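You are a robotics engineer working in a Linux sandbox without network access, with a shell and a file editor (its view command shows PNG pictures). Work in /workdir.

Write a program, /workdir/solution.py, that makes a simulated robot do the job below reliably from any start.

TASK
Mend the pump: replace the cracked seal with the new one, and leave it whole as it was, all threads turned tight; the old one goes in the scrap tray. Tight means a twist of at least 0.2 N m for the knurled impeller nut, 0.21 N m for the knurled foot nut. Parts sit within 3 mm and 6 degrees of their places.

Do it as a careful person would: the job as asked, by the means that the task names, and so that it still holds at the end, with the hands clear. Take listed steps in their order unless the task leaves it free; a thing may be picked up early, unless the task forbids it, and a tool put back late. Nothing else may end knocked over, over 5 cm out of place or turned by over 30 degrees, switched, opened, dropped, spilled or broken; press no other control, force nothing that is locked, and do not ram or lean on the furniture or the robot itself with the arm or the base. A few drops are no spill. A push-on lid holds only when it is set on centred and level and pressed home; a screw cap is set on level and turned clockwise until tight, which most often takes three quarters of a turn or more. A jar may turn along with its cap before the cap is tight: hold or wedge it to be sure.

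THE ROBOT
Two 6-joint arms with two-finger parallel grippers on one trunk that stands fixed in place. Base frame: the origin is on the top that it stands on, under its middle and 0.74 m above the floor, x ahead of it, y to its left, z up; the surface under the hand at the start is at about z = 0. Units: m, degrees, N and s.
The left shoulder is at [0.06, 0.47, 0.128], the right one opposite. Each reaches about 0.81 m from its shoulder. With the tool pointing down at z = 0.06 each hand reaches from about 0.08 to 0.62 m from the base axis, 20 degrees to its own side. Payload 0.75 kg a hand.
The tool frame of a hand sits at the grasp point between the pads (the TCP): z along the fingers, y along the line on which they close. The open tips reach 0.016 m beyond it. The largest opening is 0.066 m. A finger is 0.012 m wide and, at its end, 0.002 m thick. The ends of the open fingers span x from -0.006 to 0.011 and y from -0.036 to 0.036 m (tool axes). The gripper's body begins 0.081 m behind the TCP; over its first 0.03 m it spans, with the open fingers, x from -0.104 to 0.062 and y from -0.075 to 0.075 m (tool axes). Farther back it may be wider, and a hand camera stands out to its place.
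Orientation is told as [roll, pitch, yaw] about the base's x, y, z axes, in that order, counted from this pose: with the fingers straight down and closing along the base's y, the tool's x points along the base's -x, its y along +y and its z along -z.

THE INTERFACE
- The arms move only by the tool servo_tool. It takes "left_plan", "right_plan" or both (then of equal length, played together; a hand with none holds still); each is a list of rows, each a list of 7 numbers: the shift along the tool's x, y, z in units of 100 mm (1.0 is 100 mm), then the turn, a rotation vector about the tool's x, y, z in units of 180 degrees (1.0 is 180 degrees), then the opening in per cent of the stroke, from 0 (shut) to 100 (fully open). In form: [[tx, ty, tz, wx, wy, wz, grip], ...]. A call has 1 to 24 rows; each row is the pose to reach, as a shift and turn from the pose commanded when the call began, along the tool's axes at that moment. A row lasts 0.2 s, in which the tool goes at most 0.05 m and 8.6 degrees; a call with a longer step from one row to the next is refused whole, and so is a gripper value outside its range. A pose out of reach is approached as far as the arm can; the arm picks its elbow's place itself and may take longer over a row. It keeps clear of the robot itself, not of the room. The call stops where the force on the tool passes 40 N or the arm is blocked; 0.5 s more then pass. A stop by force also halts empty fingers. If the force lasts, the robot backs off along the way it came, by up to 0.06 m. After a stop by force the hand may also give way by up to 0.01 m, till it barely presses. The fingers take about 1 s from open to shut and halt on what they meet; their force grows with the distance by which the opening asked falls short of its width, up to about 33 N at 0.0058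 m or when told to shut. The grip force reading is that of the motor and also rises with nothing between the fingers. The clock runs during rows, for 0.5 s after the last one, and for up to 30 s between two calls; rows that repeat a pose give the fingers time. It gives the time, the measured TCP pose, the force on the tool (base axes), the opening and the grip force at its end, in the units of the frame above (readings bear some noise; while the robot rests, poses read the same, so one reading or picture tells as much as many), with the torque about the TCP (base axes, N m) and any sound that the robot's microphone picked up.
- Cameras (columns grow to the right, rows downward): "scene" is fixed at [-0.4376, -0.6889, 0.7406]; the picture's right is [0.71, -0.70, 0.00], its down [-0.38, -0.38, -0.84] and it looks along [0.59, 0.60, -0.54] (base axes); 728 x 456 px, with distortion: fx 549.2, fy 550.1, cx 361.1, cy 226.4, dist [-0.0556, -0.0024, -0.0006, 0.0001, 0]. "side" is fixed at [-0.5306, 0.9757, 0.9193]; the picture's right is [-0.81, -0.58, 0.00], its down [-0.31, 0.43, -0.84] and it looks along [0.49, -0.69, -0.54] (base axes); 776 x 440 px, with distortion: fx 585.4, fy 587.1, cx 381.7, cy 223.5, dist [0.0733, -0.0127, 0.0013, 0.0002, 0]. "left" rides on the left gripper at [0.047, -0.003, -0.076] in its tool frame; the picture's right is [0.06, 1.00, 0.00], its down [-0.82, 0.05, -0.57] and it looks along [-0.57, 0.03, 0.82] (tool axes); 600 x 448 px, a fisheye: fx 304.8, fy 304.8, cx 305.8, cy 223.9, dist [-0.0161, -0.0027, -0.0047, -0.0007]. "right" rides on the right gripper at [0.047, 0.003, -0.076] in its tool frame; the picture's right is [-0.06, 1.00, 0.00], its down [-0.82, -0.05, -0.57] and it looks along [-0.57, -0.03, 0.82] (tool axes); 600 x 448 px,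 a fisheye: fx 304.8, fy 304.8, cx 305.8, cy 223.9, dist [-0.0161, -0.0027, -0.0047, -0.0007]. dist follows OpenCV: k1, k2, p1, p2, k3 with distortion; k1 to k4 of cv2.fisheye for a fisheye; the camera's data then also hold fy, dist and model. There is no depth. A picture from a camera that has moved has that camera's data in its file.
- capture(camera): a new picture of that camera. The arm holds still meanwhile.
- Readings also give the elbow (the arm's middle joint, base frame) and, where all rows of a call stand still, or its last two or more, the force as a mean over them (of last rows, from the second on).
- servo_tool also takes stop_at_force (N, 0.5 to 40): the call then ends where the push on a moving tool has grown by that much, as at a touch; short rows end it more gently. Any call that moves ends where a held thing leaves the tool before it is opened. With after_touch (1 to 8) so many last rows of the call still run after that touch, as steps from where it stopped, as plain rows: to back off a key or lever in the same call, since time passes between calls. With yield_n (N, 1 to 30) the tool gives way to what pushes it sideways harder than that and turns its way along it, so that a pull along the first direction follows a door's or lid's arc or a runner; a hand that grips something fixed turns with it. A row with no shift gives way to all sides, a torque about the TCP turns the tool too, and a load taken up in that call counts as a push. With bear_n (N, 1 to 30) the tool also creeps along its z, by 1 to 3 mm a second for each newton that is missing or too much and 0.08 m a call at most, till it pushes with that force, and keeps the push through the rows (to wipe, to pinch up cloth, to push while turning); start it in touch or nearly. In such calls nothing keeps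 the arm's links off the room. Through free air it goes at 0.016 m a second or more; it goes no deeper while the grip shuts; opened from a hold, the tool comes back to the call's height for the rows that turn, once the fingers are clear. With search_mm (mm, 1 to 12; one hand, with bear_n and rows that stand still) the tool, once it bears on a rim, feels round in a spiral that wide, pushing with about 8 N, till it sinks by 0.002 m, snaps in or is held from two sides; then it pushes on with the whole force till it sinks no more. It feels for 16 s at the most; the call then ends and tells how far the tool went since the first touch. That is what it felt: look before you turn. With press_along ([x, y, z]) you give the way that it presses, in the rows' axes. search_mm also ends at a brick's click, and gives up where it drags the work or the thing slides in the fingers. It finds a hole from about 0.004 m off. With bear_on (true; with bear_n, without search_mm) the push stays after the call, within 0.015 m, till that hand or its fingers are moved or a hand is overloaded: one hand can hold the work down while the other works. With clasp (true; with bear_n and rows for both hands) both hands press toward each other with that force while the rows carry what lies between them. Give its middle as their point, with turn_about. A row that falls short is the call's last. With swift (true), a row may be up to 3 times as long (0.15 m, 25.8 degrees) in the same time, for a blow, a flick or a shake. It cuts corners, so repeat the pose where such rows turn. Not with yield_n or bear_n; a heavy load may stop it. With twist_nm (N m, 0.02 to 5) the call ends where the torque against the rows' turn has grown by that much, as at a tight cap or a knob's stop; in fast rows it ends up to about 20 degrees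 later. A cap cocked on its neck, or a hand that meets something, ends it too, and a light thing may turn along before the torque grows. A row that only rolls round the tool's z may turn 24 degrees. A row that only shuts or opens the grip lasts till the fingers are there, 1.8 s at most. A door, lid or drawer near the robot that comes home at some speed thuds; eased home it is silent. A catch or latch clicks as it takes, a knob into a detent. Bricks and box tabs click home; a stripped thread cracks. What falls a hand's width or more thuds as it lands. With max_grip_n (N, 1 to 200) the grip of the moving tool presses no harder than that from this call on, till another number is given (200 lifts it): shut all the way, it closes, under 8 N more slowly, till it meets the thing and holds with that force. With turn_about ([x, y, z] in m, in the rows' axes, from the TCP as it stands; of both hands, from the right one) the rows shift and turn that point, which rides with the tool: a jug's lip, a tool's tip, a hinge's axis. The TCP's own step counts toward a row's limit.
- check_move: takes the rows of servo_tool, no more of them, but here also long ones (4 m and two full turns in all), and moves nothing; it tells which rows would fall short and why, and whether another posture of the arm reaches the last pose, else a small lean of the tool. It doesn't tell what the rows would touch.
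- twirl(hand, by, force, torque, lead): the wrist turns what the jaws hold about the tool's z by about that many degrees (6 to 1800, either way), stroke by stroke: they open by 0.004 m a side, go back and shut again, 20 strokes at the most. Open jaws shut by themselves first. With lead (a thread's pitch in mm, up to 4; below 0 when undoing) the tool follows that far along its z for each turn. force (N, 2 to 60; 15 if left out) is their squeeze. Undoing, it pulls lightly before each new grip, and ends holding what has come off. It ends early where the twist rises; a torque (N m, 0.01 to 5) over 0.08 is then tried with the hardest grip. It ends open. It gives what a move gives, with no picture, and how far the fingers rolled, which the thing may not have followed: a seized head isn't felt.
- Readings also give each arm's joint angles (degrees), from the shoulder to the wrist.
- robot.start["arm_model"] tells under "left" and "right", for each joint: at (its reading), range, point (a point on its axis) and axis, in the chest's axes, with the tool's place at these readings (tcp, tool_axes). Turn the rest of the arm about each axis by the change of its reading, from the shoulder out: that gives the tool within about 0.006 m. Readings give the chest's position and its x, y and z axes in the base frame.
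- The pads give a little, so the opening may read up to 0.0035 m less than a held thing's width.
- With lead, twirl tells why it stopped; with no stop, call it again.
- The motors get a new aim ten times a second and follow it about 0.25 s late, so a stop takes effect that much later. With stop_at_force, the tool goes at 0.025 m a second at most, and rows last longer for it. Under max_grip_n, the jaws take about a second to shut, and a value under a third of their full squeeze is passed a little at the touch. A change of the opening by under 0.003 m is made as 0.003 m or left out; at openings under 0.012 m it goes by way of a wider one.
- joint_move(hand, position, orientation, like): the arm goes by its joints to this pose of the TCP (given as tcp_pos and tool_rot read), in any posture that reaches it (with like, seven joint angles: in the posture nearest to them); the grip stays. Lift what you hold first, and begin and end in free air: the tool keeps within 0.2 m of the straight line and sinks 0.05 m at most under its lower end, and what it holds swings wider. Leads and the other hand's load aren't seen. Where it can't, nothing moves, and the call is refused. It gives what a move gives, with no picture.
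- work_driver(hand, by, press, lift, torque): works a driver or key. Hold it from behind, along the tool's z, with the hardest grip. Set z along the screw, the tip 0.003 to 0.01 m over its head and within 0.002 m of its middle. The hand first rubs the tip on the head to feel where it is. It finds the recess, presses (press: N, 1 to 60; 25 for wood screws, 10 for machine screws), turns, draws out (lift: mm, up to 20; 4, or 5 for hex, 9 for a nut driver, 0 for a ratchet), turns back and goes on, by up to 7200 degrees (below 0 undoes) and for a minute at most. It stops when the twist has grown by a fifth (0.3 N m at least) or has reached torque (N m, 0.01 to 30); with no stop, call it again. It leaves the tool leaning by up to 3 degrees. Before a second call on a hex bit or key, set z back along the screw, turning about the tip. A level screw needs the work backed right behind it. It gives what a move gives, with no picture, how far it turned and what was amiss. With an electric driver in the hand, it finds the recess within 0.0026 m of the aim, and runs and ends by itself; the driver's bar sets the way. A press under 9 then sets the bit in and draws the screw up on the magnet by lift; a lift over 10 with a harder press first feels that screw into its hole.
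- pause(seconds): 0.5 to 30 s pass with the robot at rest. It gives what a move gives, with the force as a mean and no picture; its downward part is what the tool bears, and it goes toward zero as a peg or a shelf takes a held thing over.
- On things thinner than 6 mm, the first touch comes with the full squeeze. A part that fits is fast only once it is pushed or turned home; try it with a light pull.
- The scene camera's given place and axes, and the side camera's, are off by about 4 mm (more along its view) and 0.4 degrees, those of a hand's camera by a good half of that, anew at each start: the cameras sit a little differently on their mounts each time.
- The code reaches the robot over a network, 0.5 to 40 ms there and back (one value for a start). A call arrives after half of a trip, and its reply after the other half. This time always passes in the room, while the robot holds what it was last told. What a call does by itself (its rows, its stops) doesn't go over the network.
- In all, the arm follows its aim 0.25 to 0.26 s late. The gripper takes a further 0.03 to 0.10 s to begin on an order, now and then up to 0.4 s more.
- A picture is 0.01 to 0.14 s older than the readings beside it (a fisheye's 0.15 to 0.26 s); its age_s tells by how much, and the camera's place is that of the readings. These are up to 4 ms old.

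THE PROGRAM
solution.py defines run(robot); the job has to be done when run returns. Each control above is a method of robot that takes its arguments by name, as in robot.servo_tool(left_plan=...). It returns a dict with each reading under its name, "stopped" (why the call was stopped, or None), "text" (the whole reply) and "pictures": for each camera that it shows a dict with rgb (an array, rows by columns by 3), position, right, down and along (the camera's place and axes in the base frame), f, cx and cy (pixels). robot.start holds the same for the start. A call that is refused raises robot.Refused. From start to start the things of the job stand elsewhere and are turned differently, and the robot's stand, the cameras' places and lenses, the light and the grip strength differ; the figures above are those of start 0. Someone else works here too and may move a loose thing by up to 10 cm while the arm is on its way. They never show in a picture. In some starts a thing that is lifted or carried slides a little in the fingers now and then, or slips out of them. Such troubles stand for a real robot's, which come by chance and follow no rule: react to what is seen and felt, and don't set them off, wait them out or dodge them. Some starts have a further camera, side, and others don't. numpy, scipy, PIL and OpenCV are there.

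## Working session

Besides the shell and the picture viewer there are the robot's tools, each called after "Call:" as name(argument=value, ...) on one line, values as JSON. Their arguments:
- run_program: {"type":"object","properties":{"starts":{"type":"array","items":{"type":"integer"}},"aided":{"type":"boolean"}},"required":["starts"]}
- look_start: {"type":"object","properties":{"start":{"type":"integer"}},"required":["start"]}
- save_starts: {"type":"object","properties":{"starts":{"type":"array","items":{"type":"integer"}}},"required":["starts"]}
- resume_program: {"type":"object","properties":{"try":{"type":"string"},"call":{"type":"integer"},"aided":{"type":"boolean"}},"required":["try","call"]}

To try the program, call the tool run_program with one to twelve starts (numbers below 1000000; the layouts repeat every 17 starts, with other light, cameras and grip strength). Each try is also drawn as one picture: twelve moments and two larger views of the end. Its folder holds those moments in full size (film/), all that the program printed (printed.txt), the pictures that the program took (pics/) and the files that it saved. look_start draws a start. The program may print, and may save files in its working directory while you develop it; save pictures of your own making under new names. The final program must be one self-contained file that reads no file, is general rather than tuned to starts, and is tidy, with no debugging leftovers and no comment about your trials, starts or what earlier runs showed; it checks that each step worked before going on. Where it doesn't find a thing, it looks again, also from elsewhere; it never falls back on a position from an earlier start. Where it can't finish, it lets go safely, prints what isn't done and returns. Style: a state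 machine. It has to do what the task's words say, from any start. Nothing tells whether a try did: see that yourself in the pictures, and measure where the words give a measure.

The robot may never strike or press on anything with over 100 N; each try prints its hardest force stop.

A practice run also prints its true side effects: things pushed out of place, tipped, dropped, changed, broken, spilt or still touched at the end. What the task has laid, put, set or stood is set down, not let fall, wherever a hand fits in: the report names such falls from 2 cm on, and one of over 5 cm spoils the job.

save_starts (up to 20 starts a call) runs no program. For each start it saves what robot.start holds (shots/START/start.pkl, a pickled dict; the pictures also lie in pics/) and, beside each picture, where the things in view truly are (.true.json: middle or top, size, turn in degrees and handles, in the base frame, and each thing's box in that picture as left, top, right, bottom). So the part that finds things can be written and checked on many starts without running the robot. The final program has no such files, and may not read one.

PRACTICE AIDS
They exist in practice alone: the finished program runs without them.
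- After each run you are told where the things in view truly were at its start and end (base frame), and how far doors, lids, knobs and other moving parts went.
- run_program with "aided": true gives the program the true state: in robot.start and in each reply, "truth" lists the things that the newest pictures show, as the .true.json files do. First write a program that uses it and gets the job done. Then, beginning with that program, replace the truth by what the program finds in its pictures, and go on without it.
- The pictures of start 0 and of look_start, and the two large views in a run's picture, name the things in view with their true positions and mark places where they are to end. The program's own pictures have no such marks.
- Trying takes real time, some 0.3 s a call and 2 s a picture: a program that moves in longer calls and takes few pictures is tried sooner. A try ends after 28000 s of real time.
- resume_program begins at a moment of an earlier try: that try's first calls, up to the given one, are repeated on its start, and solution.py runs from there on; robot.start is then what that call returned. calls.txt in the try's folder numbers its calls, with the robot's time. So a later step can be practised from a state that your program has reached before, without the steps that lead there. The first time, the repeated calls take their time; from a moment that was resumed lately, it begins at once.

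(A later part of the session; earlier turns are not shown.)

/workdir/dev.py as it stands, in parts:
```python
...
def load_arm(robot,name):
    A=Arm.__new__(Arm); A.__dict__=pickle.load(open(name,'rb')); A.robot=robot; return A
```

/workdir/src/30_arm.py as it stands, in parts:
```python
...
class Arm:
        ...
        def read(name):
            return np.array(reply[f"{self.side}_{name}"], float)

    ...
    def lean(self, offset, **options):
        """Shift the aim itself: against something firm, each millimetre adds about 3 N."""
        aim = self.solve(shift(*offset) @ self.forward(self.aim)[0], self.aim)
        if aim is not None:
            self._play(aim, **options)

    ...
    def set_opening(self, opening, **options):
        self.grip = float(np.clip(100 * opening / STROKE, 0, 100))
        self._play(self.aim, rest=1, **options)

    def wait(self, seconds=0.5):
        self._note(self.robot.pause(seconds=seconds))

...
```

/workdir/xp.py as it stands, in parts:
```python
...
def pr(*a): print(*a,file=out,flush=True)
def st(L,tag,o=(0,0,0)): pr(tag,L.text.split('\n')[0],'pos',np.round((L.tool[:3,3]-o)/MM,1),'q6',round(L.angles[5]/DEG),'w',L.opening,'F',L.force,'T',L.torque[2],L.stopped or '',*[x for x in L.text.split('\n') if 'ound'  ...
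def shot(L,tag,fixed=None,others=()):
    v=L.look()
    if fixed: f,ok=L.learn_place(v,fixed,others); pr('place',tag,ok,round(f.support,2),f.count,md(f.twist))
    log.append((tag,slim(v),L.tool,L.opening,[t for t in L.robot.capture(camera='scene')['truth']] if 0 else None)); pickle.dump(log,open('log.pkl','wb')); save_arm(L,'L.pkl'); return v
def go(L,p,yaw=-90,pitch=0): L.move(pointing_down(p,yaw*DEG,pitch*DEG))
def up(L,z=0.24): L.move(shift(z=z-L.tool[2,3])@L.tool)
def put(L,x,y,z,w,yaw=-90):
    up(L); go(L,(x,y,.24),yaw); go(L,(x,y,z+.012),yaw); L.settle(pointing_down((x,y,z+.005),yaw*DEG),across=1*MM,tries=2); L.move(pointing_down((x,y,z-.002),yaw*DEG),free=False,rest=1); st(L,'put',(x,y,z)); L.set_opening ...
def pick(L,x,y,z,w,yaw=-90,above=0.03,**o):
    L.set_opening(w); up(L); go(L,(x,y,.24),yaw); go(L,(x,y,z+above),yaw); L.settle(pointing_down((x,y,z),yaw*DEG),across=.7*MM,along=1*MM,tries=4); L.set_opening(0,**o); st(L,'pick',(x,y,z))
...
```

```bash
cd /workdir && cat src/20_vision.py src/30_arm.py
```

```text
# ---------------------------------------------------------------- seeing

@dataclass
class Fit:
    """Where a model lies in a picture: the motion that puts it there, and how well the edges bear it out."""
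    motion: np.ndarray
    twist: np.ndarray
    information: np.ndarray
    count: int
    support: float


class View:
    """A picture with its lens, its camera's pose and a mask of the pixels that show the room."""

    def __init__(self, picture):
        self.rgb = picture["rgb"]
        self.focal = np.array([picture["f"], picture.get("fy", picture["f"])])
        self.centre = np.array([picture["cx"], picture["cy"]])
        self.dist = np.array(picture.get("dist", [0] * 5), float)
        self.fisheye = picture.get("model") == "fisheye"
        left, _, right = np.linalg.svd(np.c_[picture["right"], picture["down"], picture["along"]])
        self.pose = pose(left @ right, picture["position"])
        self.smooth = cv2.GaussianBlur(self.rgb.astype(np.float32), (0, 0), 0.7)
        self.clear = np.ones(self.rgb.shape[:2], np.uint8)
        if self.fisheye:
            rows, columns = np.indices(self.clear.shape)
            self.clear[np.hypot(columns - self.centre[0], rows - self.centre[1]) > self.focal[0]] = 0
        wide = cv2.GaussianBlur(self.smooth, (0, 0), 1.1)
        gx, gy = cv2.Sobel(wide, cv2.CV_32F, 1, 0) / 8, cv2.Sobel(wide, cv2.CV_32F, 0, 1) / 8
        xx, xy, yy = (gx * gx).sum(2), (gx * gy).sum(2), (gy * gy).sum(2)
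        self.grain = np.stack([xx - yy, 2 * xy], -1) / (xx + yy + 20)[..., None]

    def _lens(self, rays):
        k = self.dist
        if self.fisheye:
            off = np.hypot(rays[..., 0], rays[..., 1]) + 1e-12
            angle = np.arctan2(off, rays[..., 2])
            a2 = np.minimum(angle ** 2, 1.7)
            return rays[..., :2] * (angle * (1 + a2 * (k[0] + a2 * (k[1] + a2 * (k[2] + a2 * k[3])))) / off)[..., None]
        depth = np.maximum(rays[..., 2], 1e-3)
        x, y = rays[..., 0] / depth, rays[..., 1] / depth
        r2 = np.minimum(x * x + y * y, 1.5)
        gain = 1 + r2 * (k[0] + r2 * (k[1] + r2 * k[4]))
        return np.stack([x * gain + 2 * k[2] * x * y + k[3] * (r2 + 2 * x * x),
                         y * gain + 2 * k[3] * x * y + k[2] * (r2 + 2 * y * y)], -1)

    def project(self, points):
        return self._lens(carry(inverse(self.pose), points)) * self.focal + self.centre

    def rays(self, pixels):
        wanted = (np.asarray(pixels, float) - self.centre) / self.focal
        guess = wanted
        for _ in range(8):
            angle = np.linalg.norm(guess, axis=-1, keepdims=True) + 1e-12
            rays = np.concatenate([guess * np.sin(angle) / angle, np.cos(angle)] if self.fisheye
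                                  else [guess, np.ones_like(angle)], -1)
            guess = guess + wanted - self._lens(rays)
        return rays / np.linalg.norm(rays, axis=-1, keepdims=True) @ self.pose[:3, :3].T

    def on_level(self, pixels, height):
        rays, eye = self.rays(pixels), self.pose[:3, 3]
        return eye + rays * ((height - eye[2]) / np.minimum(rays[..., 2], -1e-3))[..., None]

    def sample(self, image, pixels, border=cv2.BORDER_CONSTANT):
        grid = np.float32(pixels if pixels.ndim == 3 else pixels[None])
        values = cv2.remap(image, grid[..., 0], grid[..., 1], cv2.INTER_LINEAR, borderMode=border)
        return values if pixels.ndim == 3 else values[0]

    def shows(self, points, solids=()):
        """Which points are in the picture and not behind a finger or one of the (shape, pose) solids."""
        flat = np.reshape(points, (-1, 3))
        column, row = np.round(self.project(flat)).astype(int).T
        height, width = self.clear.shape
        shown = (column > 2) & (column < width - 3) & (row > 2) & (row < height - 3)
        shown[shown] = self.clear[row[shown], column[shown]] > 0
        for shape, place in solids:
            back = inverse(place)
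            shown[shown] = ~shape.hides(carry(back, self.pose[:3, 3]), carry(back, flat[shown]))
        return shown.reshape(np.shape(points)[:-1])

    def outline(self, things, others=()):
        """The edge points of (shape, pose) things that show, with their pixels and normals."""
        points, ahead = [], []
        for shape, place in things:
            local, tangents = shape.edges(carry(inverse(place), self.pose[:3, 3]))
            points.append(carry(place, local))
            ahead.append(carry(place, local + 0.1 * MM * tangents))
        points, ahead = np.vstack(points), np.vstack(ahead)
        shown = self.shows(points, [*things, *others])
        pixels = self.project(points[shown])
        along = self.project(ahead[shown]) - pixels
        along /= np.linalg.norm(along, axis=1, keepdims=True) + 1e-12
        return points[shown], pixels, np.c_[along[:, 1], -along[:, 0]]

    def edges_near(self, pixels, normals, reach):
        """Offset along each normal to the likeliest edge within reach, and its weight."""
        steps = np.arange(-reach - 1, reach + 1.01, 0.5)
        across = pixels[:, None] + normals[:, None] * steps[:, None]
        along = np.c_[-normals[:, 1], normals[:, 0]][:, None]
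        colour = sum(self.sample(self.smooth, across + side * along, cv2.BORDER_REPLICATE) for side in (-1.2, 0, 1.2))
        change = np.linalg.norm(colour[:, 2:] - colour[:, :-2], axis=2) / 3
        before, here, after, steps = change[:, :-2], change[:, 1:-1], change[:, 2:], steps[2:-2]
        peak = (here >= before) & (here > after) & (here > 3)
        score = peak * np.sqrt(np.minimum(here, 40)) * np.exp(-0.7 * (steps / reach) ** 2)
        best = np.arange(len(score)), score.argmax(1)
        fraction = (before - after)[best] / np.minimum((before - 2 * here + after)[best], -1e-6)
        return steps[best[1]] + 0.25 * fraction * peak[best], peak[best] * np.minimum(here[best] / 15, 1)

    def _slide(self, pixels, normals, reach):
        """How well an outline lines up with the picture's edges at each shift of up to reach pixels."""
        grain = np.pad(self.grain * self.clear[..., None], ((reach, reach), (reach, reach), (0, 0)))
        score = np.zeros((2 * reach + 1,) * 2, np.float32)
        for (column, row), (a, b) in zip(np.round(pixels).astype(int), normals):
            window = grain[row:row + 2 * reach + 1, column:column + 2 * reach + 1]
            score += window[..., 0] * (a * a - b * b) + window[..., 1] * (2 * a * b)
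        return score

    def fit(self, things, frame, doubt, others=(), guesses=(np.zeros(6),), search=0):
        """Move the things rigidly, by a twist of frame with covariance doubt, onto the picture's edges.

        It begins from the best of the guessed twists, each slid over the picture by up to search pixels.
        """
        back, prior = inverse(frame), np.linalg.inv(doubt)

        def motion(twist):
            return frame @ from_twist(twist) @ back

        def outline(twist):
            points, pixels, normals = self.outline([(shape, motion(twist) @ at) for shape, at in things], others)
            return carry(inverse(motion(twist)), points), pixels, normals

        best, twist = -np.inf, np.zeros(6)
        for guess in guesses:
            points, pixels, normals = outline(guess)
            if len(points) < 8:
                continue
            score = self._slide(pixels, normals, search)
            if score.max() > best:
                best = score.max()
                slid = np.array(np.unravel_index(score.argmax(), score.shape))[::-1] - search
                _, rate = slope(lambda step: self.project(carry(motion(guess + step), points)).mean(0), 6)
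                twist = guess + doubt @ rate.T @ np.linalg.solve(rate @ doubt @ rate.T + 0.01 * np.eye(2), slid)
        for reach in (7, 5, 3.5, 2.5, 2, 2):
            points, pixels, normals = outline(twist)
            if len(points) < 8:
                return Fit(np.eye(4), np.zeros(6), np.zeros((6, 6)), 0, 0.0)
            offsets, strength = self.edges_near(pixels, normals, reach)
            found = pixels + normals * offsets[:, None]
            miss, rate = slope(lambda step: ((self.project(carry(motion(twist + step), points)) - found)
                                             * normals).sum(1), 6)
            step = np.zeros(6)
            for _ in range(4):
                weight = strength / (1 + ((miss + rate @ step) / (0.35 * reach)) ** 2) ** 2
                information = rate.T @ (rate * weight[:, None])
                step = -np.linalg.solve(information + prior, rate.T @ (weight * miss) + prior @ twist)
            twist = twist + step
        support = np.mean((np.abs(miss + rate @ step) < 1) & (strength > 0))
        return Fit(motion(twist), twist, information, len(points), float(support))


# ---------------------------------------------------------------- the arms

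STROKE = 0.066
JOINTS = [0, 1, 3, 4, 5, 6]
FRICTION_BAND = np.array([0.17, 0.55, 0.48, 0.22, 0.22, 0.2]) * DEG


def finger_edges(opening):
    """The straight edges of both fingers' outlines, in the tool frame."""
    near, far, back, inner = (8.43, 0.48, 17.49), (-1.52, 0.07, 16.51), (14.57, 15.82, -15), (-22.04, 5.76, -40)
    return Shape(pitch=1.8, lines=[[(x, side * (y + opening / MM / 2), z) for x, y, z in edge]
                                   for edge in ((near, far), (near, back), (far, inner)) for side in (1, -1)])


FINGER_BLOCKS = ([(9.5, -1, 19), (-2.5, -1, 18), (16, 17, -15), (-22, 5, -40), (-32, 7, -66), (-30, 30, -66)],
                 [(15, 10, -15), (17, 24, -22), (22, 30, -38), (20, 45, -60), (-10, 60, -76), (-30, 8, -66)])


class Arm:
    """One arm: its true pose, learnt from what its camera sees, and moves that allow for its joints' friction.

    The unknowns are six joint offsets, the camera's seat on the hand and the stand's place in the room.
    """

    def __init__(self, robot, side):
        self.robot, self.side = robot, side
        model, chest = robot.start["arm_model"][side], np.array(robot.start["chest position"])
        self.zero = np.array(model["at"])[JOINTS] * DEG
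        self.limits = np.array(model["range"])[JOINTS] * DEG
        self.pivots = np.array(model["point"])[JOINTS] + chest
        self.axes = np.array(model["axis"])[JOINTS]
        self.axes /= np.linalg.norm(self.axes, axis=1, keepdims=True)
        self.home = pose(Rotation.from_matrix(np.transpose(model["tool_axes"])).as_matrix(), model["tcp"] + chest)
        self.errors = np.zeros(17)
        self.doubt = np.diag(np.r_[np.array([1, 1, 1, 3, 3, 3]) * DEG, [1.5 * MM] * 3, [0.25 * DEG] * 3,
                                   10 * MM, 10 * MM, 1.5 * MM, 2 * DEG, 1e-6] ** 2)
        self._note(robot.start)
        self.seat = inverse(self.forward(self.angles)[0]) @ View(robot.start["pictures"][side]).pose
        self.aim, self.lag, self.heading = self.angles.copy(), np.zeros(6), np.zeros(6)
        self.learnt_at = self.angles.copy()
        self.grip = 100.0

    def forward(self, angles):
        """Tool pose, joint axes and pivots at these joint angles."""
        frame, axes, pivots = np.eye(4), [], []
        for axis, pivot, angle in zip(self.axes, self.pivots, angles - self.zero):
            axes.append(frame[:3, :3] @ axis)
            pivots.append(carry(frame, pivot))
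            turn = rotation(axis * angle)
            frame = frame @ pose(turn, pivot - turn @ pivot)
        return frame @ self.home, np.array(axes), np.array(pivots)

    def solve(self, goal, angles):
        """Joint angles that reach the goal, or None."""
        for _ in range(40):
            tool, axes, pivots = self.forward(angles)
            miss = difference(goal, tool)
            if np.abs(miss).max() < 1e-6:
                return angles
            rate = np.c_[np.cross(axes, tool[:3, 3] - pivots), axes].T
            step = np.linalg.solve(rate.T @ rate + 1e-7 * np.eye(6), rate.T @ miss)
            angles = angles + step * min(1.0, 0.4 / np.abs(step).max())
        return None

    def _note(self, reply):
        def read(name):
            return np.array(reply[f"{self.side}_{name}"], float)

        self.stopped, self.force, self.torque = reply.get("stopped"), read("contact_force"), read("torque")
        self.opening = float(read("grip_width"))
        self.text = reply["text"]
        turn = Rotation.from_euler("xyz", read("tool_rot"), degrees=True).as_matrix() @ DOWN
        coarse = read("joint angles")[JOINTS] * DEG
        fine = self.solve(pose(turn, read("tcp_pos")), coarse)
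        self.angles = coarse if fine is None else fine

    def _stand(self, errors):
        return upright(errors[12:15], errors[15])

    def _tool(self, errors):
        return self._stand(errors) @ self.forward(self.angles + errors[:6])[0]

    def _camera(self, errors):
        return self._tool(errors) @ self.seat @ from_twist(errors[6:12])

    @property
    def tool(self):
        return self._tool(self.errors)

    def angles_for(self, goal):
        """Joint readings at which the tool is truly at the goal, or None if it is out of reach."""
        goal = inverse(self._stand(self.errors)) @ goal
        away = goal[:2, 3] - self.pivots[0, :2]
        waist = np.arctan2(away[1], away[0]) * self.axes[0, 2]
        seed = np.array([waist, 0, 90 * DEG, 0, 90 * DEG, 0])
        seed[5] = wrap(yaw_of(self.forward(seed)[0]) - yaw_of(goal)) * -np.sign(self.axes[5, 2])
        angles = self.solve(goal, seed)
        if angles is None:
            return None
        angles = wrap(angles) - self.errors[:6]
        inside = (angles > self.limits[:, 0] + 3 * DEG) & (angles < self.limits[:, 1] - 3 * DEG)
        return angles if inside.all() else None

    # -- moving

    def _play(self, angles, rest=0, pace=1.0, **options):
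        """Take the aim to these joint angles along a straight line."""
        first, last = self.forward(self.aim)[0], self.forward(angles)[0]
        turns = [self.forward(self.aim + part * (angles - self.aim))[0][:3, :3] for part in np.linspace(0, 1, 9)]
        turn = sum(np.linalg.norm(rotation_vector(a.T @ b)) for a, b in zip(turns, turns[1:]))
        count = int(max(np.linalg.norm(last[:3, 3] - first[:3, 3]) / 0.04, turn / (7.5 * DEG)) / pace) + 1
        path = [pose(self.forward(self.aim + part * (angles - self.aim))[0][:3, :3],
                     first[:3, 3] + part * (last[:3, 3] - first[:3, 3])) for part in np.arange(1, count + 1) / count]
        path += [last] * rest
        for begin in range(0, len(path), 24):
            rows = [to_twist(inverse(first) @ step) / np.repeat([0.1, np.pi], 3) for step in path[begin:begin + 24]]
            plan = [[*map(float, row), self.grip] for row in rows]
            self._note(self.robot.servo_tool(**{f"{self.side}_plan": plan}, **options))
            if self.stopped:
                break
            first = path[begin:begin + 24][-1]
        self.aim = angles
        if self.stopped:
            self.forget_aim()

    def forget_aim(self):
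        """After a call that set the aim by itself: count from where the arm now is."""
        self.aim, self.heading = self.angles.copy(), np.zeros(6)

    def _drive(self, target, free=True, **options):
        """Move to these joint angles, each joint aimed past its own by its friction band."""
        before, need = self.angles, target - self.angles
        way = np.sign(need) * (np.abs(need) > 0.04 * DEG)
        slack = FRICTION_BAND * np.where((way == self.heading) | (np.abs(need) > DEG), 1, 0.6)
        self._play(np.where(way == 0, self.aim, target + self.lag + way * slack), **options)
        if free and not self.stopped:
            slid = way * (self.angles - before) > 0.12 * DEG
            self.heading = np.where(slid, way, self.heading)
            self.lag = np.where(slid, self.aim - self.angles - way * FRICTION_BAND,
                                self.lag + 0.7 * way * np.clip(way * (target - self.angles), 0, FRICTION_BAND))
        return not self.stopped

    def move(self, goal, **options):
        target = self.angles_for(goal)
        if target is None:
            raise Trouble(f"the {self.side} arm does not reach {np.round(goal[:3, 3], 3)}")
        return self._drive(target, **options)

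    def settle(self, goal, across=0.4 * MM, along=1.5 * MM, turn=0.8 * DEG, tries=6):
        """Move until the tool is within these bounds of the goal; the light wrist joints do the last bit."""
        for attempt in range(tries + 1):
            miss = difference(goal, self.tool)
            near = abs(miss[2]) < along and np.linalg.norm(miss[3:]) < turn
            if near and np.hypot(*miss[:2]) < across:
                return True
            if attempt == tries:
                return False
            if (near or attempt >= max(tries - 2, 2)) and np.hypot(*miss[:2]) < 3 * MM:
                tool, axes, pivots = self.forward(self.angles)
                rate = np.c_[np.cross(axes, tool[:3, 3] - pivots), axes].T
                self._drive(self.angles + np.r_[0, 0, 0, np.linalg.solve(rate[[0, 1, 5], 3:], miss[[0, 1, 5]])], rest=1)
            else:
                self.move(goal, rest=1)

    def lean(self, offset, **options):
        """Shift the aim itself: against something firm, each millimetre adds about 3 N."""
        aim = self.solve(shift(*offset) @ self.forward(self.aim)[0], self.aim)
        if aim is not None:
            self._play(aim, **options)

    def roll(self, angle, sink=0.0, step=23 * DEG, before=(), after=(), **options):
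        """Roll about the fingers' axis while sinking along it; before and after list openings to pass through."""
        count = int(abs(angle) / step) + 1
        rows = []
        for opening in before:
            self.grip = 100 * opening / STROKE
            rows.append([0.0] * 6 + [self.grip])
        for part in np.arange(1, count + 1) / count:
            rows.append([0.0, 0.0, float(10 * sink * part), 0.0, 0.0, float(angle * part / np.pi), self.grip])
        for opening in after:
            self.grip = 100 * opening / STROKE
            rows.append(rows[-1][:6] + [self.grip])
        self._note(self.robot.servo_tool(**{f"{self.side}_plan": rows}, **options))
        rolled = self.aim + np.r_[np.zeros(5), angle * np.sign(self.axes[5] @ self.home[:3, 2])]
        aim = self.solve(self.forward(rolled)[0] @ shift(z=sink), rolled)
        if self.stopped or aim is None:
            self.forget_aim()
        else:
            self.aim = aim

    def set_opening(self, opening, **options):
        self.grip = float(np.clip(100 * opening / STROKE, 0, 100))
        self._play(self.aim, rest=1, **options)

    def wait(self, seconds=0.5):
        self._note(self.robot.pause(seconds=seconds))

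    # -- seeing

    def look(self):
        """A picture from the hand at rest, with the camera's true pose and the fingers masked."""
        self.wait()
        view = View(self.robot.capture(camera=self.side)["pictures"][self.side])
        fine = self.solve(view.pose @ inverse(self.seat), self.angles)
        self.angles = self.angles if fine is None else fine
        view.pose = self._camera(self.errors)
        for block in FINGER_BLOCKS:
            corners = np.array(block) * MM + (0, self.opening / 2, 0)
            points = np.vstack([corners + part * (np.roll(corners, skip, 0) - corners)
                                for part in (0, 0.25, 0.5, 0.75) for skip in (1, 2, 3)])
            for side in (1, -1):
                hull = cv2.convexHull(np.int32(view.project(carry(self.tool, points * (1, side, 1)))))
                cv2.fillPoly(view.clear, [hull], 0)
        view.clear = cv2.erode(view.clear, np.ones((5, 5), np.uint8))
        return view

    def _learn(self, view, relative, noise, things, least, **options):
        """Kalman update from things whose pose in the camera is the function relative of the unknowns."""
        now = relative(self.errors)
        _, rate = slope(lambda step: to_twist(inverse(now) @ relative(self.errors + step)), len(self.errors))
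        expected = rate @ self.doubt @ rate.T + noise
        fit = view.fit(things, view.pose @ now, expected, **options)
        if fit.support < least or fit.count < 25:
            return fit, False
        gain = self.doubt @ rate.T @ np.linalg.inv(expected)
        self.errors = self.errors + gain @ fit.twist
        self.doubt = self.doubt - gain @ (expected - np.linalg.inv(np.linalg.inv(expected) + fit.information)) @ gain.T
        view.pose = self._camera(self.errors)
        return fit, True

    def learn_seat(self):
        """Find how the camera sits on the hand from the outline of the fingers."""
        view = self.look()
        view.clear[:] = 1
        guesses = [np.array([0, 0, depth * MM, 0, 0, 0]) for depth in (-3, 0, 3)]
        return self._learn(view, lambda errors: inverse(self.seat @ from_twist(errors[6:12])), spread(0.1, 0.05),
                           [(finger_edges(self.opening), self.tool)], 0.7, guesses=guesses, search=16)

    def learn_place(self, view, things, others=(), search=8):
        """Correct the arm's pose from things that stand fixed."""
        travel = min(np.linalg.norm((self.angles - self.learnt_at)[:5]) / (30 * DEG), 1.0)
        self.doubt[:6, :6] += np.eye(6) * travel * (0.12 * DEG) ** 2
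        self.learnt_at = self.angles.copy()
        frame = things[0][1] @ shift(z=0.12)
        guesses = [np.array([0, 0, 0, 0, 0, turn * DEG]) for turn in ((-6, -3, 0, 3, 6) if search > 20 else (0,))]
        return self._learn(view, lambda errors: inverse(self._camera(errors)) @ frame, spread(0.15, 0.08),
                           things, 0.55, others=others, guesses=guesses, search=search)
```

```bash
cd /workdir && cat dev.py xp.py solution.py ld.py sh.py mont.py
```

```text
import glob,pickle,os,sys
for _f in ['10_geometry','15_parts','20_vision','30_arm']: exec(compile(open(f'/workdir/src/{_f}.py').read(),_f,'exec'))
np.set_printoptions(suppress=True,linewidth=200)
def md(x): return np.round(np.r_[x[:3]/MM,x[3:6]/DEG],1)
def draw(view,things,others=(),zoom=2,col=(0,255,0),im=None):
    if im is None: im=cv2.resize(view.rgb[:,:,::-1],None,fx=zoom,fy=zoom,interpolation=cv2.INTER_CUBIC)
    for u in view.outline(things,others)[1]: cv2.circle(im,tuple(np.round(((u+.5)*zoom-.5)*16).astype(int)),12,col,-1,cv2.LINE_AA,4)
    return im
def slim(v): return dict(rgb=v.rgb,f=v.focal[0],fy=v.focal[1],cx=v.centre[0],cy=v.centre[1],dist=v.dist,model='fisheye' if v.fisheye else 'radial',position=v.pose[:3,3].copy(),right=v.pose[:3,0].copy(),down=v.pose[:3,1].copy(),along=v.pose[:3,2].copy(),clear=v.clear)
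def fat(d):
    v=View(d); v.clear=d['clear']; return v
def save_arm(A,name): pickle.dump({k:v for k,v in A.__dict__.items() if k!='robot'},open(name,'wb'))
def load_arm(robot,name):
    A=Arm.__new__(Arm); A.__dict__=pickle.load(open(name,'rb')); A.robot=robot; return A
exec(open('/workdir/dev.py').read())
P=shift(.145,.1,0); out=open('out.txt','w'); log=[]
def pr(*a): print(*a,file=out,flush=True)
def st(L,tag,o=(0,0,0)): pr(tag,L.text.split('\n')[0],'pos',np.round((L.tool[:3,3]-o)/MM,1),'q6',round(L.angles[5]/DEG),'w',L.opening,'F',L.force,'T',L.torque[2],L.stopped or '',*[x for x in L.text.split('\n') if 'ound' in x])
def shot(L,tag,fixed=None,others=()):
    v=L.look()
    if fixed: f,ok=L.learn_place(v,fixed,others); pr('place',tag,ok,round(f.support,2),f.count,md(f.twist))
    log.append((tag,slim(v),L.tool,L.opening,[t for t in L.robot.capture(camera='scene')['truth']] if 0 else None)); pickle.dump(log,open('log.pkl','wb')); save_arm(L,'L.pkl'); return v
def go(L,p,yaw=-90,pitch=0): L.move(pointing_down(p,yaw*DEG,pitch*DEG))
def up(L,z=0.24): L.move(shift(z=z-L.tool[2,3])@L.tool)
def put(L,x,y,z,w,yaw=-90):
    up(L); go(L,(x,y,.24),yaw); go(L,(x,y,z+.012),yaw); L.settle(pointing_down((x,y,z+.005),yaw*DEG),across=1*MM,tries=2); L.move(pointing_down((x,y,z-.002),yaw*DEG),free=False,rest=1); st(L,'put',(x,y,z)); L.set_opening(w); up(L,z+.05)
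def pick(L,x,y,z,w,yaw=-90,above=0.03,**o):
    L.set_opening(w); up(L); go(L,(x,y,.24),yaw); go(L,(x,y,z+above),yaw); L.settle(pointing_down((x,y,z),yaw*DEG),across=.7*MM,along=1*MM,tries=4); L.set_opening(0,**o); st(L,'pick',(x,y,z))
def unscrew(L,x,y,z,w,n=12):
    y0=yaw_of(L.tool)
    L.set_opening(w); up(L); go(L,(x,y,.24)); L.roll(L.angles[5]+160*DEG)
    for k in range(n):
        L.settle(pointing_down((x,y,z),yaw_of(L.tool)),across=1.2*MM,along=2*MM,tries=2)
        L.roll(-320*DEG,-1.2*MM,before=[0]); z+=0.0012; z0=L.tool[2,3]
        if k>=n-9:
            L.lean((0,0,.005)); st(L,'pull',(x,y,z0))
            if L.tool[2,3]-z0>0.002: return
            L.lean((0,0,-.005))
        else: st(L,'turned',(x,y,z))
        L.roll(320*DEG,before=[w])
exec(open('/workdir/xp.py').read())
def run(robot):
    L=load_arm(robot,'/workdir/runs/008_start13/L.pkl')
    B=[(BODY,P)]; PL=[(PLATE,P@shift(z=.124))]
    def truth(c='left'):
        for t in robot.capture(camera=c)['truth']:
            if 'impeller' in t['name'] or 'cracked' in t['name']: pr({k:v for k,v in t.items() if k!='box'})
    pick(L,.145,.166,.150,.032); up(L,.2); shot(L,'spacer held'); put(L,.31,.03,.020,.032); shot(L,'spacer on table')
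    pick(L,.145,.034,.150,.032); put(L,.365,.16,.020,.032)
    up(L); go(L,(.145,.16,.21)); shot(L,'plate only',B+PL);go(L,(.11,.1,.22),0); shot(L,'plate only',B+PL)
    pick(L,.145,.1,.150,.054); up(L,.21); shot(L,'plate held')
    put(L,.14,.28,.026,.054,yaw=-178);  shot(L,'plate on table'); up(L,.13); shot(L,'plate on table')
    up(L)
    for p,y in [((.145,.16,.21),-90),((.11,.1,.21),0),((.19,.1,.2),-175),((.145,.22,.19),-90),((.145,.1,.19),-90)]: go(L,p,y); shot(L,'impeller',B)
    truth()
    unscrew(L,.145,.1,.153,.036,9)
    up(L,.2); shot(L,'inut held')
    put(L,.365,.105,.02,.036); shot(L,'inut on table'); up(L)
    for p,y in [((.145,.15,.2),-90),((.11,.1,.2),0),((.19,.1,.2),-175),((.145,.2,.19),-90),((.145,.1,.18),-90)]: go(L,p,y); shot(L,'impeller only',B)
    truth()
import pickle,cv2,numpy as np
from mont import mont
def load(run): 
    import glob
    return pickle.load(open(glob.glob(f'runs/{run:03d}_*/log.pkl')[0],'rb'))
# usage: sh.py run cols scale x0 x1 y0 y1 idx...
import sys
from ld import *
run,cols,sc,x0,x1,y0,y1=sys.argv[1:8]; log=load(int(run)); idx=list(map(int,sys.argv[8:]))
print([(i,l[0]) for i,l in enumerate(log)])
mont([log[i][1]['rgb'][int(y0):int(y1),int(x0):int(x1),::-1].copy() for i in idx],'v/a.png',int(cols),float(sc),idx)
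import sys,cv2,numpy as np,glob,os
def mont(ims,out,cols=3,scale=1.0,labels=None):
    L=[]
    h=max(i.shape[0] for i in ims); w=max(i.shape[1] for i in ims)
    for k,im in enumerate(ims):
        c=np.zeros((h,w,3),np.uint8); c[:im.shape[0],:im.shape[1]]=im
        c=cv2.resize(c,None,fx=scale,fy=scale,interpolation=cv2.INTER_AREA if scale<1 else cv2.INTER_CUBIC)
        if labels: cv2.putText(c,str(labels[k]),(5,20),0,0.6,(0,255,255),2)
        L.append(c)
    while len(L)%cols: L.append(L[0]*0)
    cv2.imwrite(out,np.vstack([np.hstack(L[i:i+cols]) for i in range(0,len(L),cols)]))
if __name__=='__main__':
    cols=int(sys.argv[1]); sc=float(sys.argv[2]); fs=sys.argv[3:]
    mont([cv2.imread(f) for f in fs],'v/a.png',cols,sc,[os.path.basename(f)[:-4] for f in fs])
```

```bash
cd /workdir && cat runs/010_start13/out.txt | tail -40; python sh.py 10 3 1.5 150 450 80 380 7 11 14 15 17 18
```

```text
pick t: 541.3 pos [-0.4  0.4 -2.1] q6 -16 w 0.0166 F [-0.5 -0.5  0.7] T -0.05 
put t: 550.3 pos [ 0.2 -0.5 -2.9] q6 -30 w 0.0155 F [  7.5 -12.2   0.4] T -0.05 
pick t: 563.4 pos [-0.1 -0.5 -3.1] q6 -12 w 0.0166 F [-1.5  5.2  0.5] T 0.03 
put t: 571.2 pos [ 0.1  0.6 -0.9] q6 -45 w 0.0166 F [ 3.1 -2.   2.2] T -0.02 
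place plate only True 0.93 151 [-0.3  0.2  0.2  0.   0.  -0.1]
place plate only True 0.97 189 [-0.2 -0.3  0.2  0.  -0.1 -0.1]
pick t: 592.4 pos [ 0.1 -0.1 -2.1] q6 -13 w 0.0451 F [ 0.5 -2.8 -0.4] T 0.0 
put t: 602.6 pos [-0.1  0.1 -2.3] q6 -111 w 0.0451 F [-0.8 -1.5  3.4] T -0.06 
place impeller True 0.94 132 [0.2 0.2 0.1 0.  0.  0. ]
place impeller True 0.97 148 [-0.1 -0.4  0.2 -0.  -0.  -0. ]
place impeller True 0.96 142 [ 0.3  0.5 -0.2  0.1  0.1  0.1]
place impeller True 0.85 146 [ 0.2 -0.6  0.5 -0.2  0.   0. ]
place impeller True 0.95 66 [-0.2  0.5 -0.3  0.1  0.   0. ]
{'name': 'open impeller', 'centre': [0.145, 0.1, 0.122], 'size': [0.076, 0.076, 0.024], 'yaw': -90.0, 'tilt': 0, 'foot_top_z': [0.11, 0.134]}
{'name': 'knurled impeller nut', 'centre': [0.145, 0.1, 0.141], 'size': [0.026, 0.026, 0.014], 'yaw': -90.0, 'tilt': 0, 'foot_top_z': [0.134, 0.148]}
pull t: 640.7 pos [ 0.2 -0.4  0.1] q6 159 w 0.0248 F [-1.2  3.7 -7.6] T -0.01 
pull t: 649.9 pos [ 0.2 -0.3  0.1] q6 159 w 0.0233 F [ -0.7   3.2 -11.8] T 0.0 
pull t: 660.5 pos [ 0.3 -0.7  0.1] q6 159 w 0.0233 F [ -1.    4.7 -16.1] T -0.03 
pull t: 670.4 pos [ 0.1 -0.4  0. ] q6 160 w 0.0244 F [ -0.8   2.2 -16. ] T 0.01 
pull t: 679.4 pos [ 0.1 -0.5  0.1] q6 159 w 0.0241 F [ -1.    2.4 -18.6] T -0.03 
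pull t: 688.5 pos [ 0.3 -0.   0.1] q6 160 w 0.0248 F [ -0.5  -0.1 -15.3] T -0.02 
pull t: 699.3 pos [0.  0.6 1. ] q6 160 w 0.0248 F [-0.3  5.4 -5.5] T 0.02 
pull t: 709.3 pos [0.3 0.  1.6] q6 161 w 0.0248 F [-1.7  2.7 -4.8] T 0.0 
pull t: 719.6 pos [-0.3 -1.4  2.8] q6 161 w 0.0248 F [-1.1  5.6 -5.4] T -0.03 
put t: 732.2 pos [ 0.7 -0.3  1. ] q6 -41 w 0.0244 F [ 2.3 -4.3  9.8] T 0.01 
place impeller only True 1.0 127 [ 0.2  0.1  0.2 -0.  -0.   0. ]
place impeller only True 0.95 147 [-0.4 -0.7  0.  -0.  -0.  -0.1]
place impeller only True 0.97 142 [ 0.3  0.4 -0.1  0.1  0.1  0.1]
place impeller only True 0.82 109 [ 0.2 -0.1  0.1 -0.1 -0.   0. ]
place impeller only True 0.95 65 [-0.2  0.4  0.1  0.1  0.   0. ]
{'name': 'open impeller', 'centre': [0.145, 0.1, 0.122], 'size': [0.076, 0.076, 0.024], 'yaw': -90.0, 'tilt': 0, 'foot_top_z': [0.11, 0.134]}
{'name': 'knurled impeller nut', 'centre': [0.366, 0.106, 0.007], 'size': [0.026, 0.026, 0.014], 'yaw': 75.0, 'tilt': 0, 'foot_top_z': [0.0, 0.014]}
[(0, 'spacer held'), (1, 'spacer on table'), (2, 'plate only'), (3, 'plate only'), (4, 'plate held'), (5, 'plate on table'), (6, 'plate on table'), (7, 'impeller'), (8, 'impeller'), (9, 'impeller'), (10, 'impeller'), (11, 'impeller'), (12, 'inut held'), (13, 'inut on table'), (14, 'impeller only'), (15, 'impeller only'), (16, 'impeller only'), (17, 'impeller only'), (18, 'impeller only')]
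```

View /workdir/v/a.png

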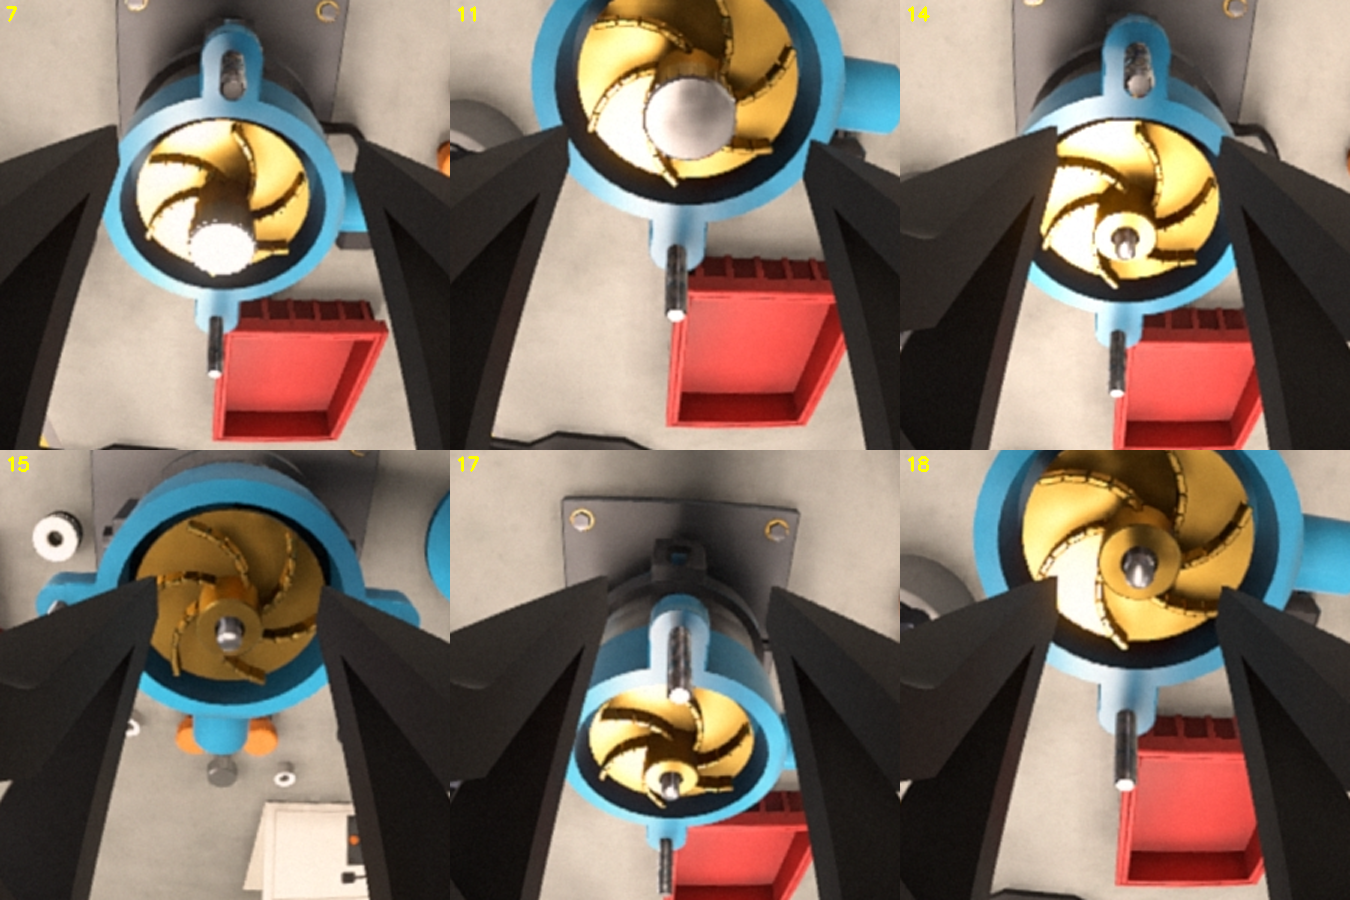

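```bash
cd /workdir && cat > solution.py <<'E'
exec(open('/workdir/xp.py').read())
def run(robot):
    L=load_arm(robot,'/workdir/runs/010_start13/L.pkl')
    B=[(BODY,P)]
    def truth(c='left'):
        for t in robot.capture(camera=c)['truth']:
            if 'open impeller' in t['name'] or 'seal' in t['name']: pr({k:v for k,v in t.items() if k!='box'})
    pick(L,.145,.1,.143,.04); shot(L,'imp gripped'); up(L,.155); st(L,'lift'); up(L,.21); shot(L,'imp held'); truth()
    put(L,.25,.19,.033,.04); shot(L,'imp on table'); up(L,.13); shot(L,'imp on table'); truth()
    up(L)
    for p,y in [((.145,.15,.2),-90),((.11,.1,.2),0),((.19,.1,.2),-175),((.145,.2,.19),-90),((.145,.1,.18),-90),((.145,.12,.17),-90)]: go(L,p,y); shot(L,'seal',B)
    truth()
E
```

```text
(no output)
```

Call:
resume_program(try="runs/010_start13", call=370, aided=true)

```text
start 13: the program ran to its end; ended at 801 s after 48 calls; force stops 0; side effects: none; picture: runs/011_start13/film.png
truly, at the start (base frame, m): new seal middle [0.156, -0.009, 0.007], turned -29.0 degrees; suction plate middle [0.145, 0.1, 0.134], turned -90.0 degrees; strainer basket middle [0.145, 0.1, 0.15], turned -90.0 degrees; stud spacer middle [0.145, 0.166, 0.137], turned -90.0 degrees; stud spacer middle [0.145, 0.034, 0.137], turned -90.0 degrees; knurled foot nut middle [0.145, 0.166, 0.161], turned -90.0 degrees; knurled foot nut middle [0.145, 0.034, 0.161], turned -90.0 degrees; scrap tray top [0.22, -0.16, 0.008], turned -90.0 degrees; drainage pump leaflet middle [0.512, 0.357, 0.133], turned -92.0 degrees; scrap tray middle [0.22, -0.16, 0.022], turned -90.0 degrees
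truly, at the end (base frame, m): new seal middle [0.156, -0.009, 0.007], turned -29.0 degrees; open impeller middle [0.247, 0.189, 0.016], turned -92.0 degrees; suction plate middle [0.138, 0.281, 0.01], turned -178.0 degrees; strainer basket middle [0.305, 0.272, 0.02], turned -90.0 degrees; stud spacer middle [0.311, 0.029, 0.007], turned -90.0 degrees; stud spacer middle [0.365, 0.16, 0.007], turned -91.0 degrees; knurled foot nut middle [0.31, 0.083, 0.013], turned -75.0 degrees; knurled foot nut middle [0.309, 0.133, 0.013], turned 169.0 degrees; knurled impeller nut middle [0.365, 0.106, 0.007], turned 92.0 degrees; cracked seal middle [0.145, 0.1, 0.103], turned -90.0 degrees; scrap tray top [0.22, -0.16, 0.008], turned -90.0 degrees; scrap tray middle [0.22, -0.16, 0.022], turned -90.0 degrees; drainage pump leaflet middle [0.512, 0.357, 0.133], turned -92.0 degrees
```

```bash
cd /workdir && cat runs/011_start13/out.txt | tail -40; tail -2 runs/011_start13/calls.txt; python sh.py 11 4 1.2 150 450 80 380 0 1 2 3 4 5 6 7 8 9
```

```text
pick t: 763.5 pos [0.2 0.2 0.5] q6 -13 w 0.0237 F [-2.2  6.9 -0.5] T 0.02 
lift t: 765.4 pos [145.2 100.6 150.4] q6 -14 w 0.0237 F [ 0.8 -2.7 -7.6] T 0.0 
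{'name': 'new seal', 'centre': [0.156, -0.009, 0.007], 'size': [0.03, 0.03, 0.014], 'yaw': -29.0, 'tilt': 0, 'foot_top_z': [0.0, 0.014]}
{'name': 'open impeller', 'centre': [0.145, 0.101, 0.19], 'size': [0.076, 0.076, 0.024], 'yaw': -90.0, 'tilt': 0, 'foot_top_z': [0.178, 0.202]}
put t: 774.0 pos [-0.3 -2.9  2.5] q6 -35 w 0.0241 F [-3.5 -0.5 21.8] T 0.07 
{'name': 'new seal', 'centre': [0.156, -0.009, 0.007], 'size': [0.03, 0.03, 0.014], 'yaw': -29.0, 'tilt': 0, 'foot_top_z': [0.0, 0.014]}
{'name': 'open impeller', 'centre': [0.247, 0.189, 0.016], 'size': [0.076, 0.076, 0.024], 'yaw': -92.0, 'tilt': 7, 'foot_top_z': [-0.001, 0.034]}
{'name': 'cracked seal', 'centre': [0.145, 0.1, 0.103], 'size': [0.03, 0.03, 0.014], 'yaw': -90.0, 'tilt': 0, 'foot_top_z': [0.096, 0.11]}
place seal True 0.94 134 [-0.1 -0.   0.3 -0.  -0.  -0. ]
place seal True 0.98 146 [-0.3 -0.4  0.1  0.  -0.1 -0.1]
place seal True 0.94 140 [ 0.5  0.1 -0.1 -0.   0.   0.1]
place seal True 0.79 112 [ 0.  -0.  -0.1 -0.   0.   0. ]
place seal True 0.89 64 [-0.2  0.1  0.1  0.   0.   0. ]
place seal True 0.9 129 [-0.1 -0.3 -0.1  0.1 -0.  -0. ]
{'name': 'new seal', 'centre': [0.156, -0.009, 0.007], 'size': [0.03, 0.03, 0.014], 'yaw': -29.0, 'tilt': 0, 'foot_top_z': [0.0, 0.014]}
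{'name': 'open impeller', 'centre': [0.247, 0.189, 0.016], 'size': [0.076, 0.076, 0.024], 'yaw': -92.0, 'tilt': 7, 'foot_top_z': [-0.001, 0.034]}
{'name': 'cracked seal', 'centre': [0.145, 0.1, 0.103], 'size': [0.03, 0.03, 0.014], 'yaw': -90.0, 'tilt': 0, 'foot_top_z': [0.096, 0.11]}
417 801.4 s capture
418 801.5 s capture
[(0, 'imp gripped'), (1, 'imp held'), (2, 'imp on table'), (3, 'imp on table'), (4, 'seal'), (5, 'seal'), (6, 'seal'), (7, 'seal'), (8, 'seal'), (9, 'seal')]
```

View /workdir/v/a.png

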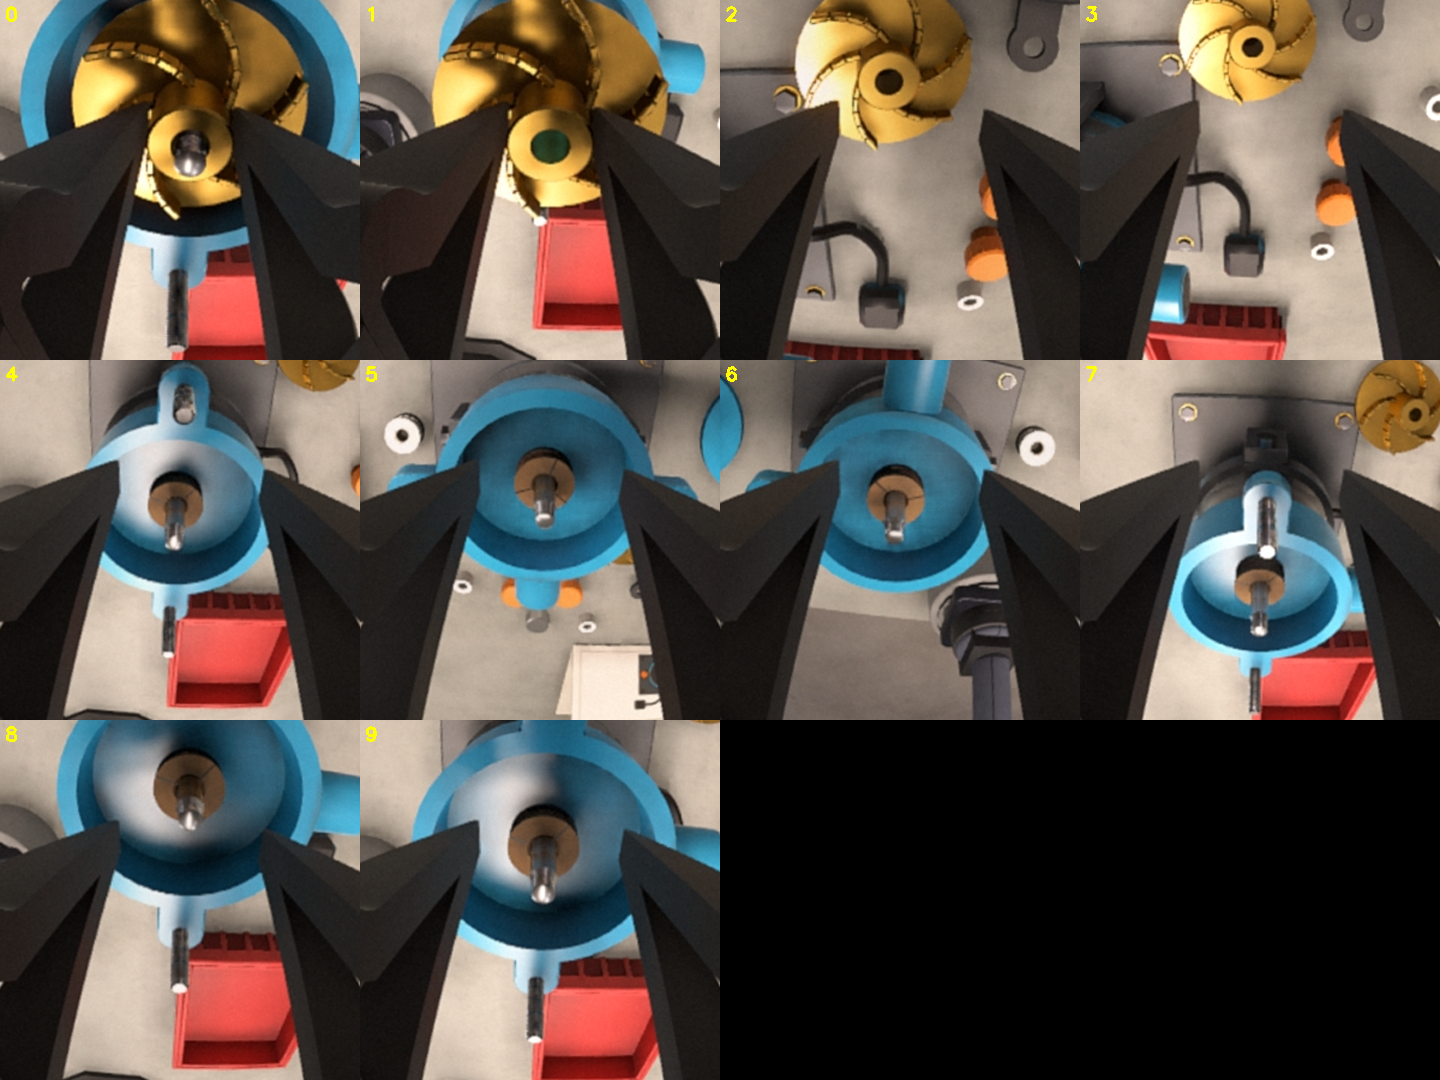

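```bash
cd /workdir && cat > solution.py <<'E'
exec(open('/workdir/xp.py').read())
def run(robot):
    L=load_arm(robot,'/workdir/runs/011_start13/L.pkl')
    B=[(BODY,P)]
    def truth(c='left'):
        for t in robot.capture(camera=c)['truth']:
            if 'cracked' in t['name']: pr({k:v for k,v in t.items() if k!='box'})
    pick(L,.145,.1,.119,.044,above=.06); shot(L,'seal gripped')
    for k in range(6):
        L.lean((0,0,.003)); st(L,'pull')
    up(L,.2); st(L,'up'); shot(L,'seal held'); truth()
    put(L,.25,.38,.023,.044); shot(L,'old on table'); up(L,.13); shot(L,'old on table'); truth()
    up(L)
    for p,y in [((.145,.15,.2),-90),((.11,.1,.2),0),((.19,.1,.2),-175),((.145,.2,.19),-90),((.145,.1,.18),-90),((.145,.12,.17),-90)]: go(L,p,y); shot(L,'bare',B)
    up(L); go(L,(.2,.36,.24),0)
    L.set_opening(.066)
    hand=[]
    for y in range(-150,151,30):
        go(L,(.12,.36,.22),y); L.wait()
        for c in robot.start['pictures'].keys()|{'scene','side'}:
            if c in('scene','side'):
                try: hand.append((c,robot.capture(camera=c)['pictures'][c],L.tool))
                except robot.Refused: pass
    pickle.dump(hand,open('hand.pkl','wb')); shot(L,'end')
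E
```

```text
(no output)
```

Call:
resume_program(try="runs/011_start13", call=418, aided=true)

```text
start 13: the program crashed; ended at 881 s after 89 calls; force stops 0; side effects: none; picture: runs/012_start13/film.png
truly, at the start (base frame, m): new seal middle [0.156, -0.009, 0.007], turned -29.0 degrees; suction plate middle [0.145, 0.1, 0.134], turned -90.0 degrees; strainer basket middle [0.145, 0.1, 0.15], turned -90.0 degrees; stud spacer middle [0.145, 0.166, 0.137], turned -90.0 degrees; stud spacer middle [0.145, 0.034, 0.137], turned -90.0 degrees; knurled foot nut middle [0.145, 0.166, 0.161], turned -90.0 degrees; knurled foot nut middle [0.145, 0.034, 0.161], turned -90.0 degrees; scrap tray top [0.22, -0.16, 0.008], turned -90.0 degrees; drainage pump leaflet middle [0.512, 0.357, 0.133], turned -92.0 degrees; scrap tray middle [0.22, -0.16, 0.022], turned -90.0 degrees
truly, at the end (base frame, m): new seal middle [0.156, -0.009, 0.007], turned -29.0 degrees; open impeller middle [0.246, 0.19, 0.016], turned -86.0 degrees; suction plate middle [0.138, 0.281, 0.01], turned -178.0 degrees; strainer basket middle [0.305, 0.272, 0.02], turned -90.0 degrees; stud spacer middle [0.311, 0.029, 0.007], turned -90.0 degrees; stud spacer middle [0.365, 0.16, 0.007], turned -91.0 degrees; knurled foot nut middle [0.31, 0.083, 0.013], turned -75.0 degrees; knurled foot nut middle [0.309, 0.133, 0.013], turned 169.0 degrees; knurled impeller nut middle [0.365, 0.106, 0.007], turned 92.0 degrees; cracked seal middle [0.248, 0.38, 0.007], turned -90.0 degrees; scrap tray top [0.22, -0.16, 0.008], turned -90.0 degrees; drainage pump leaflet middle [0.512, 0.357, 0.133], turned -92.0 degrees; scrap tray middle [0.22, -0.16, 0.022], turned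 -90.0 degrees
Traceback (most recent call last):
  File "solution.py", line 19, in run
    go(L,(.12,.36,.22),y); L.wait()
    ~~^^^^^^^^^^^^^^^^^^^
  File "<string>", line 9, in go
  File "30_arm", line 148, in move
<run_path>.Trouble: the left arm does not reach [0.12 0.36 0.22]
```

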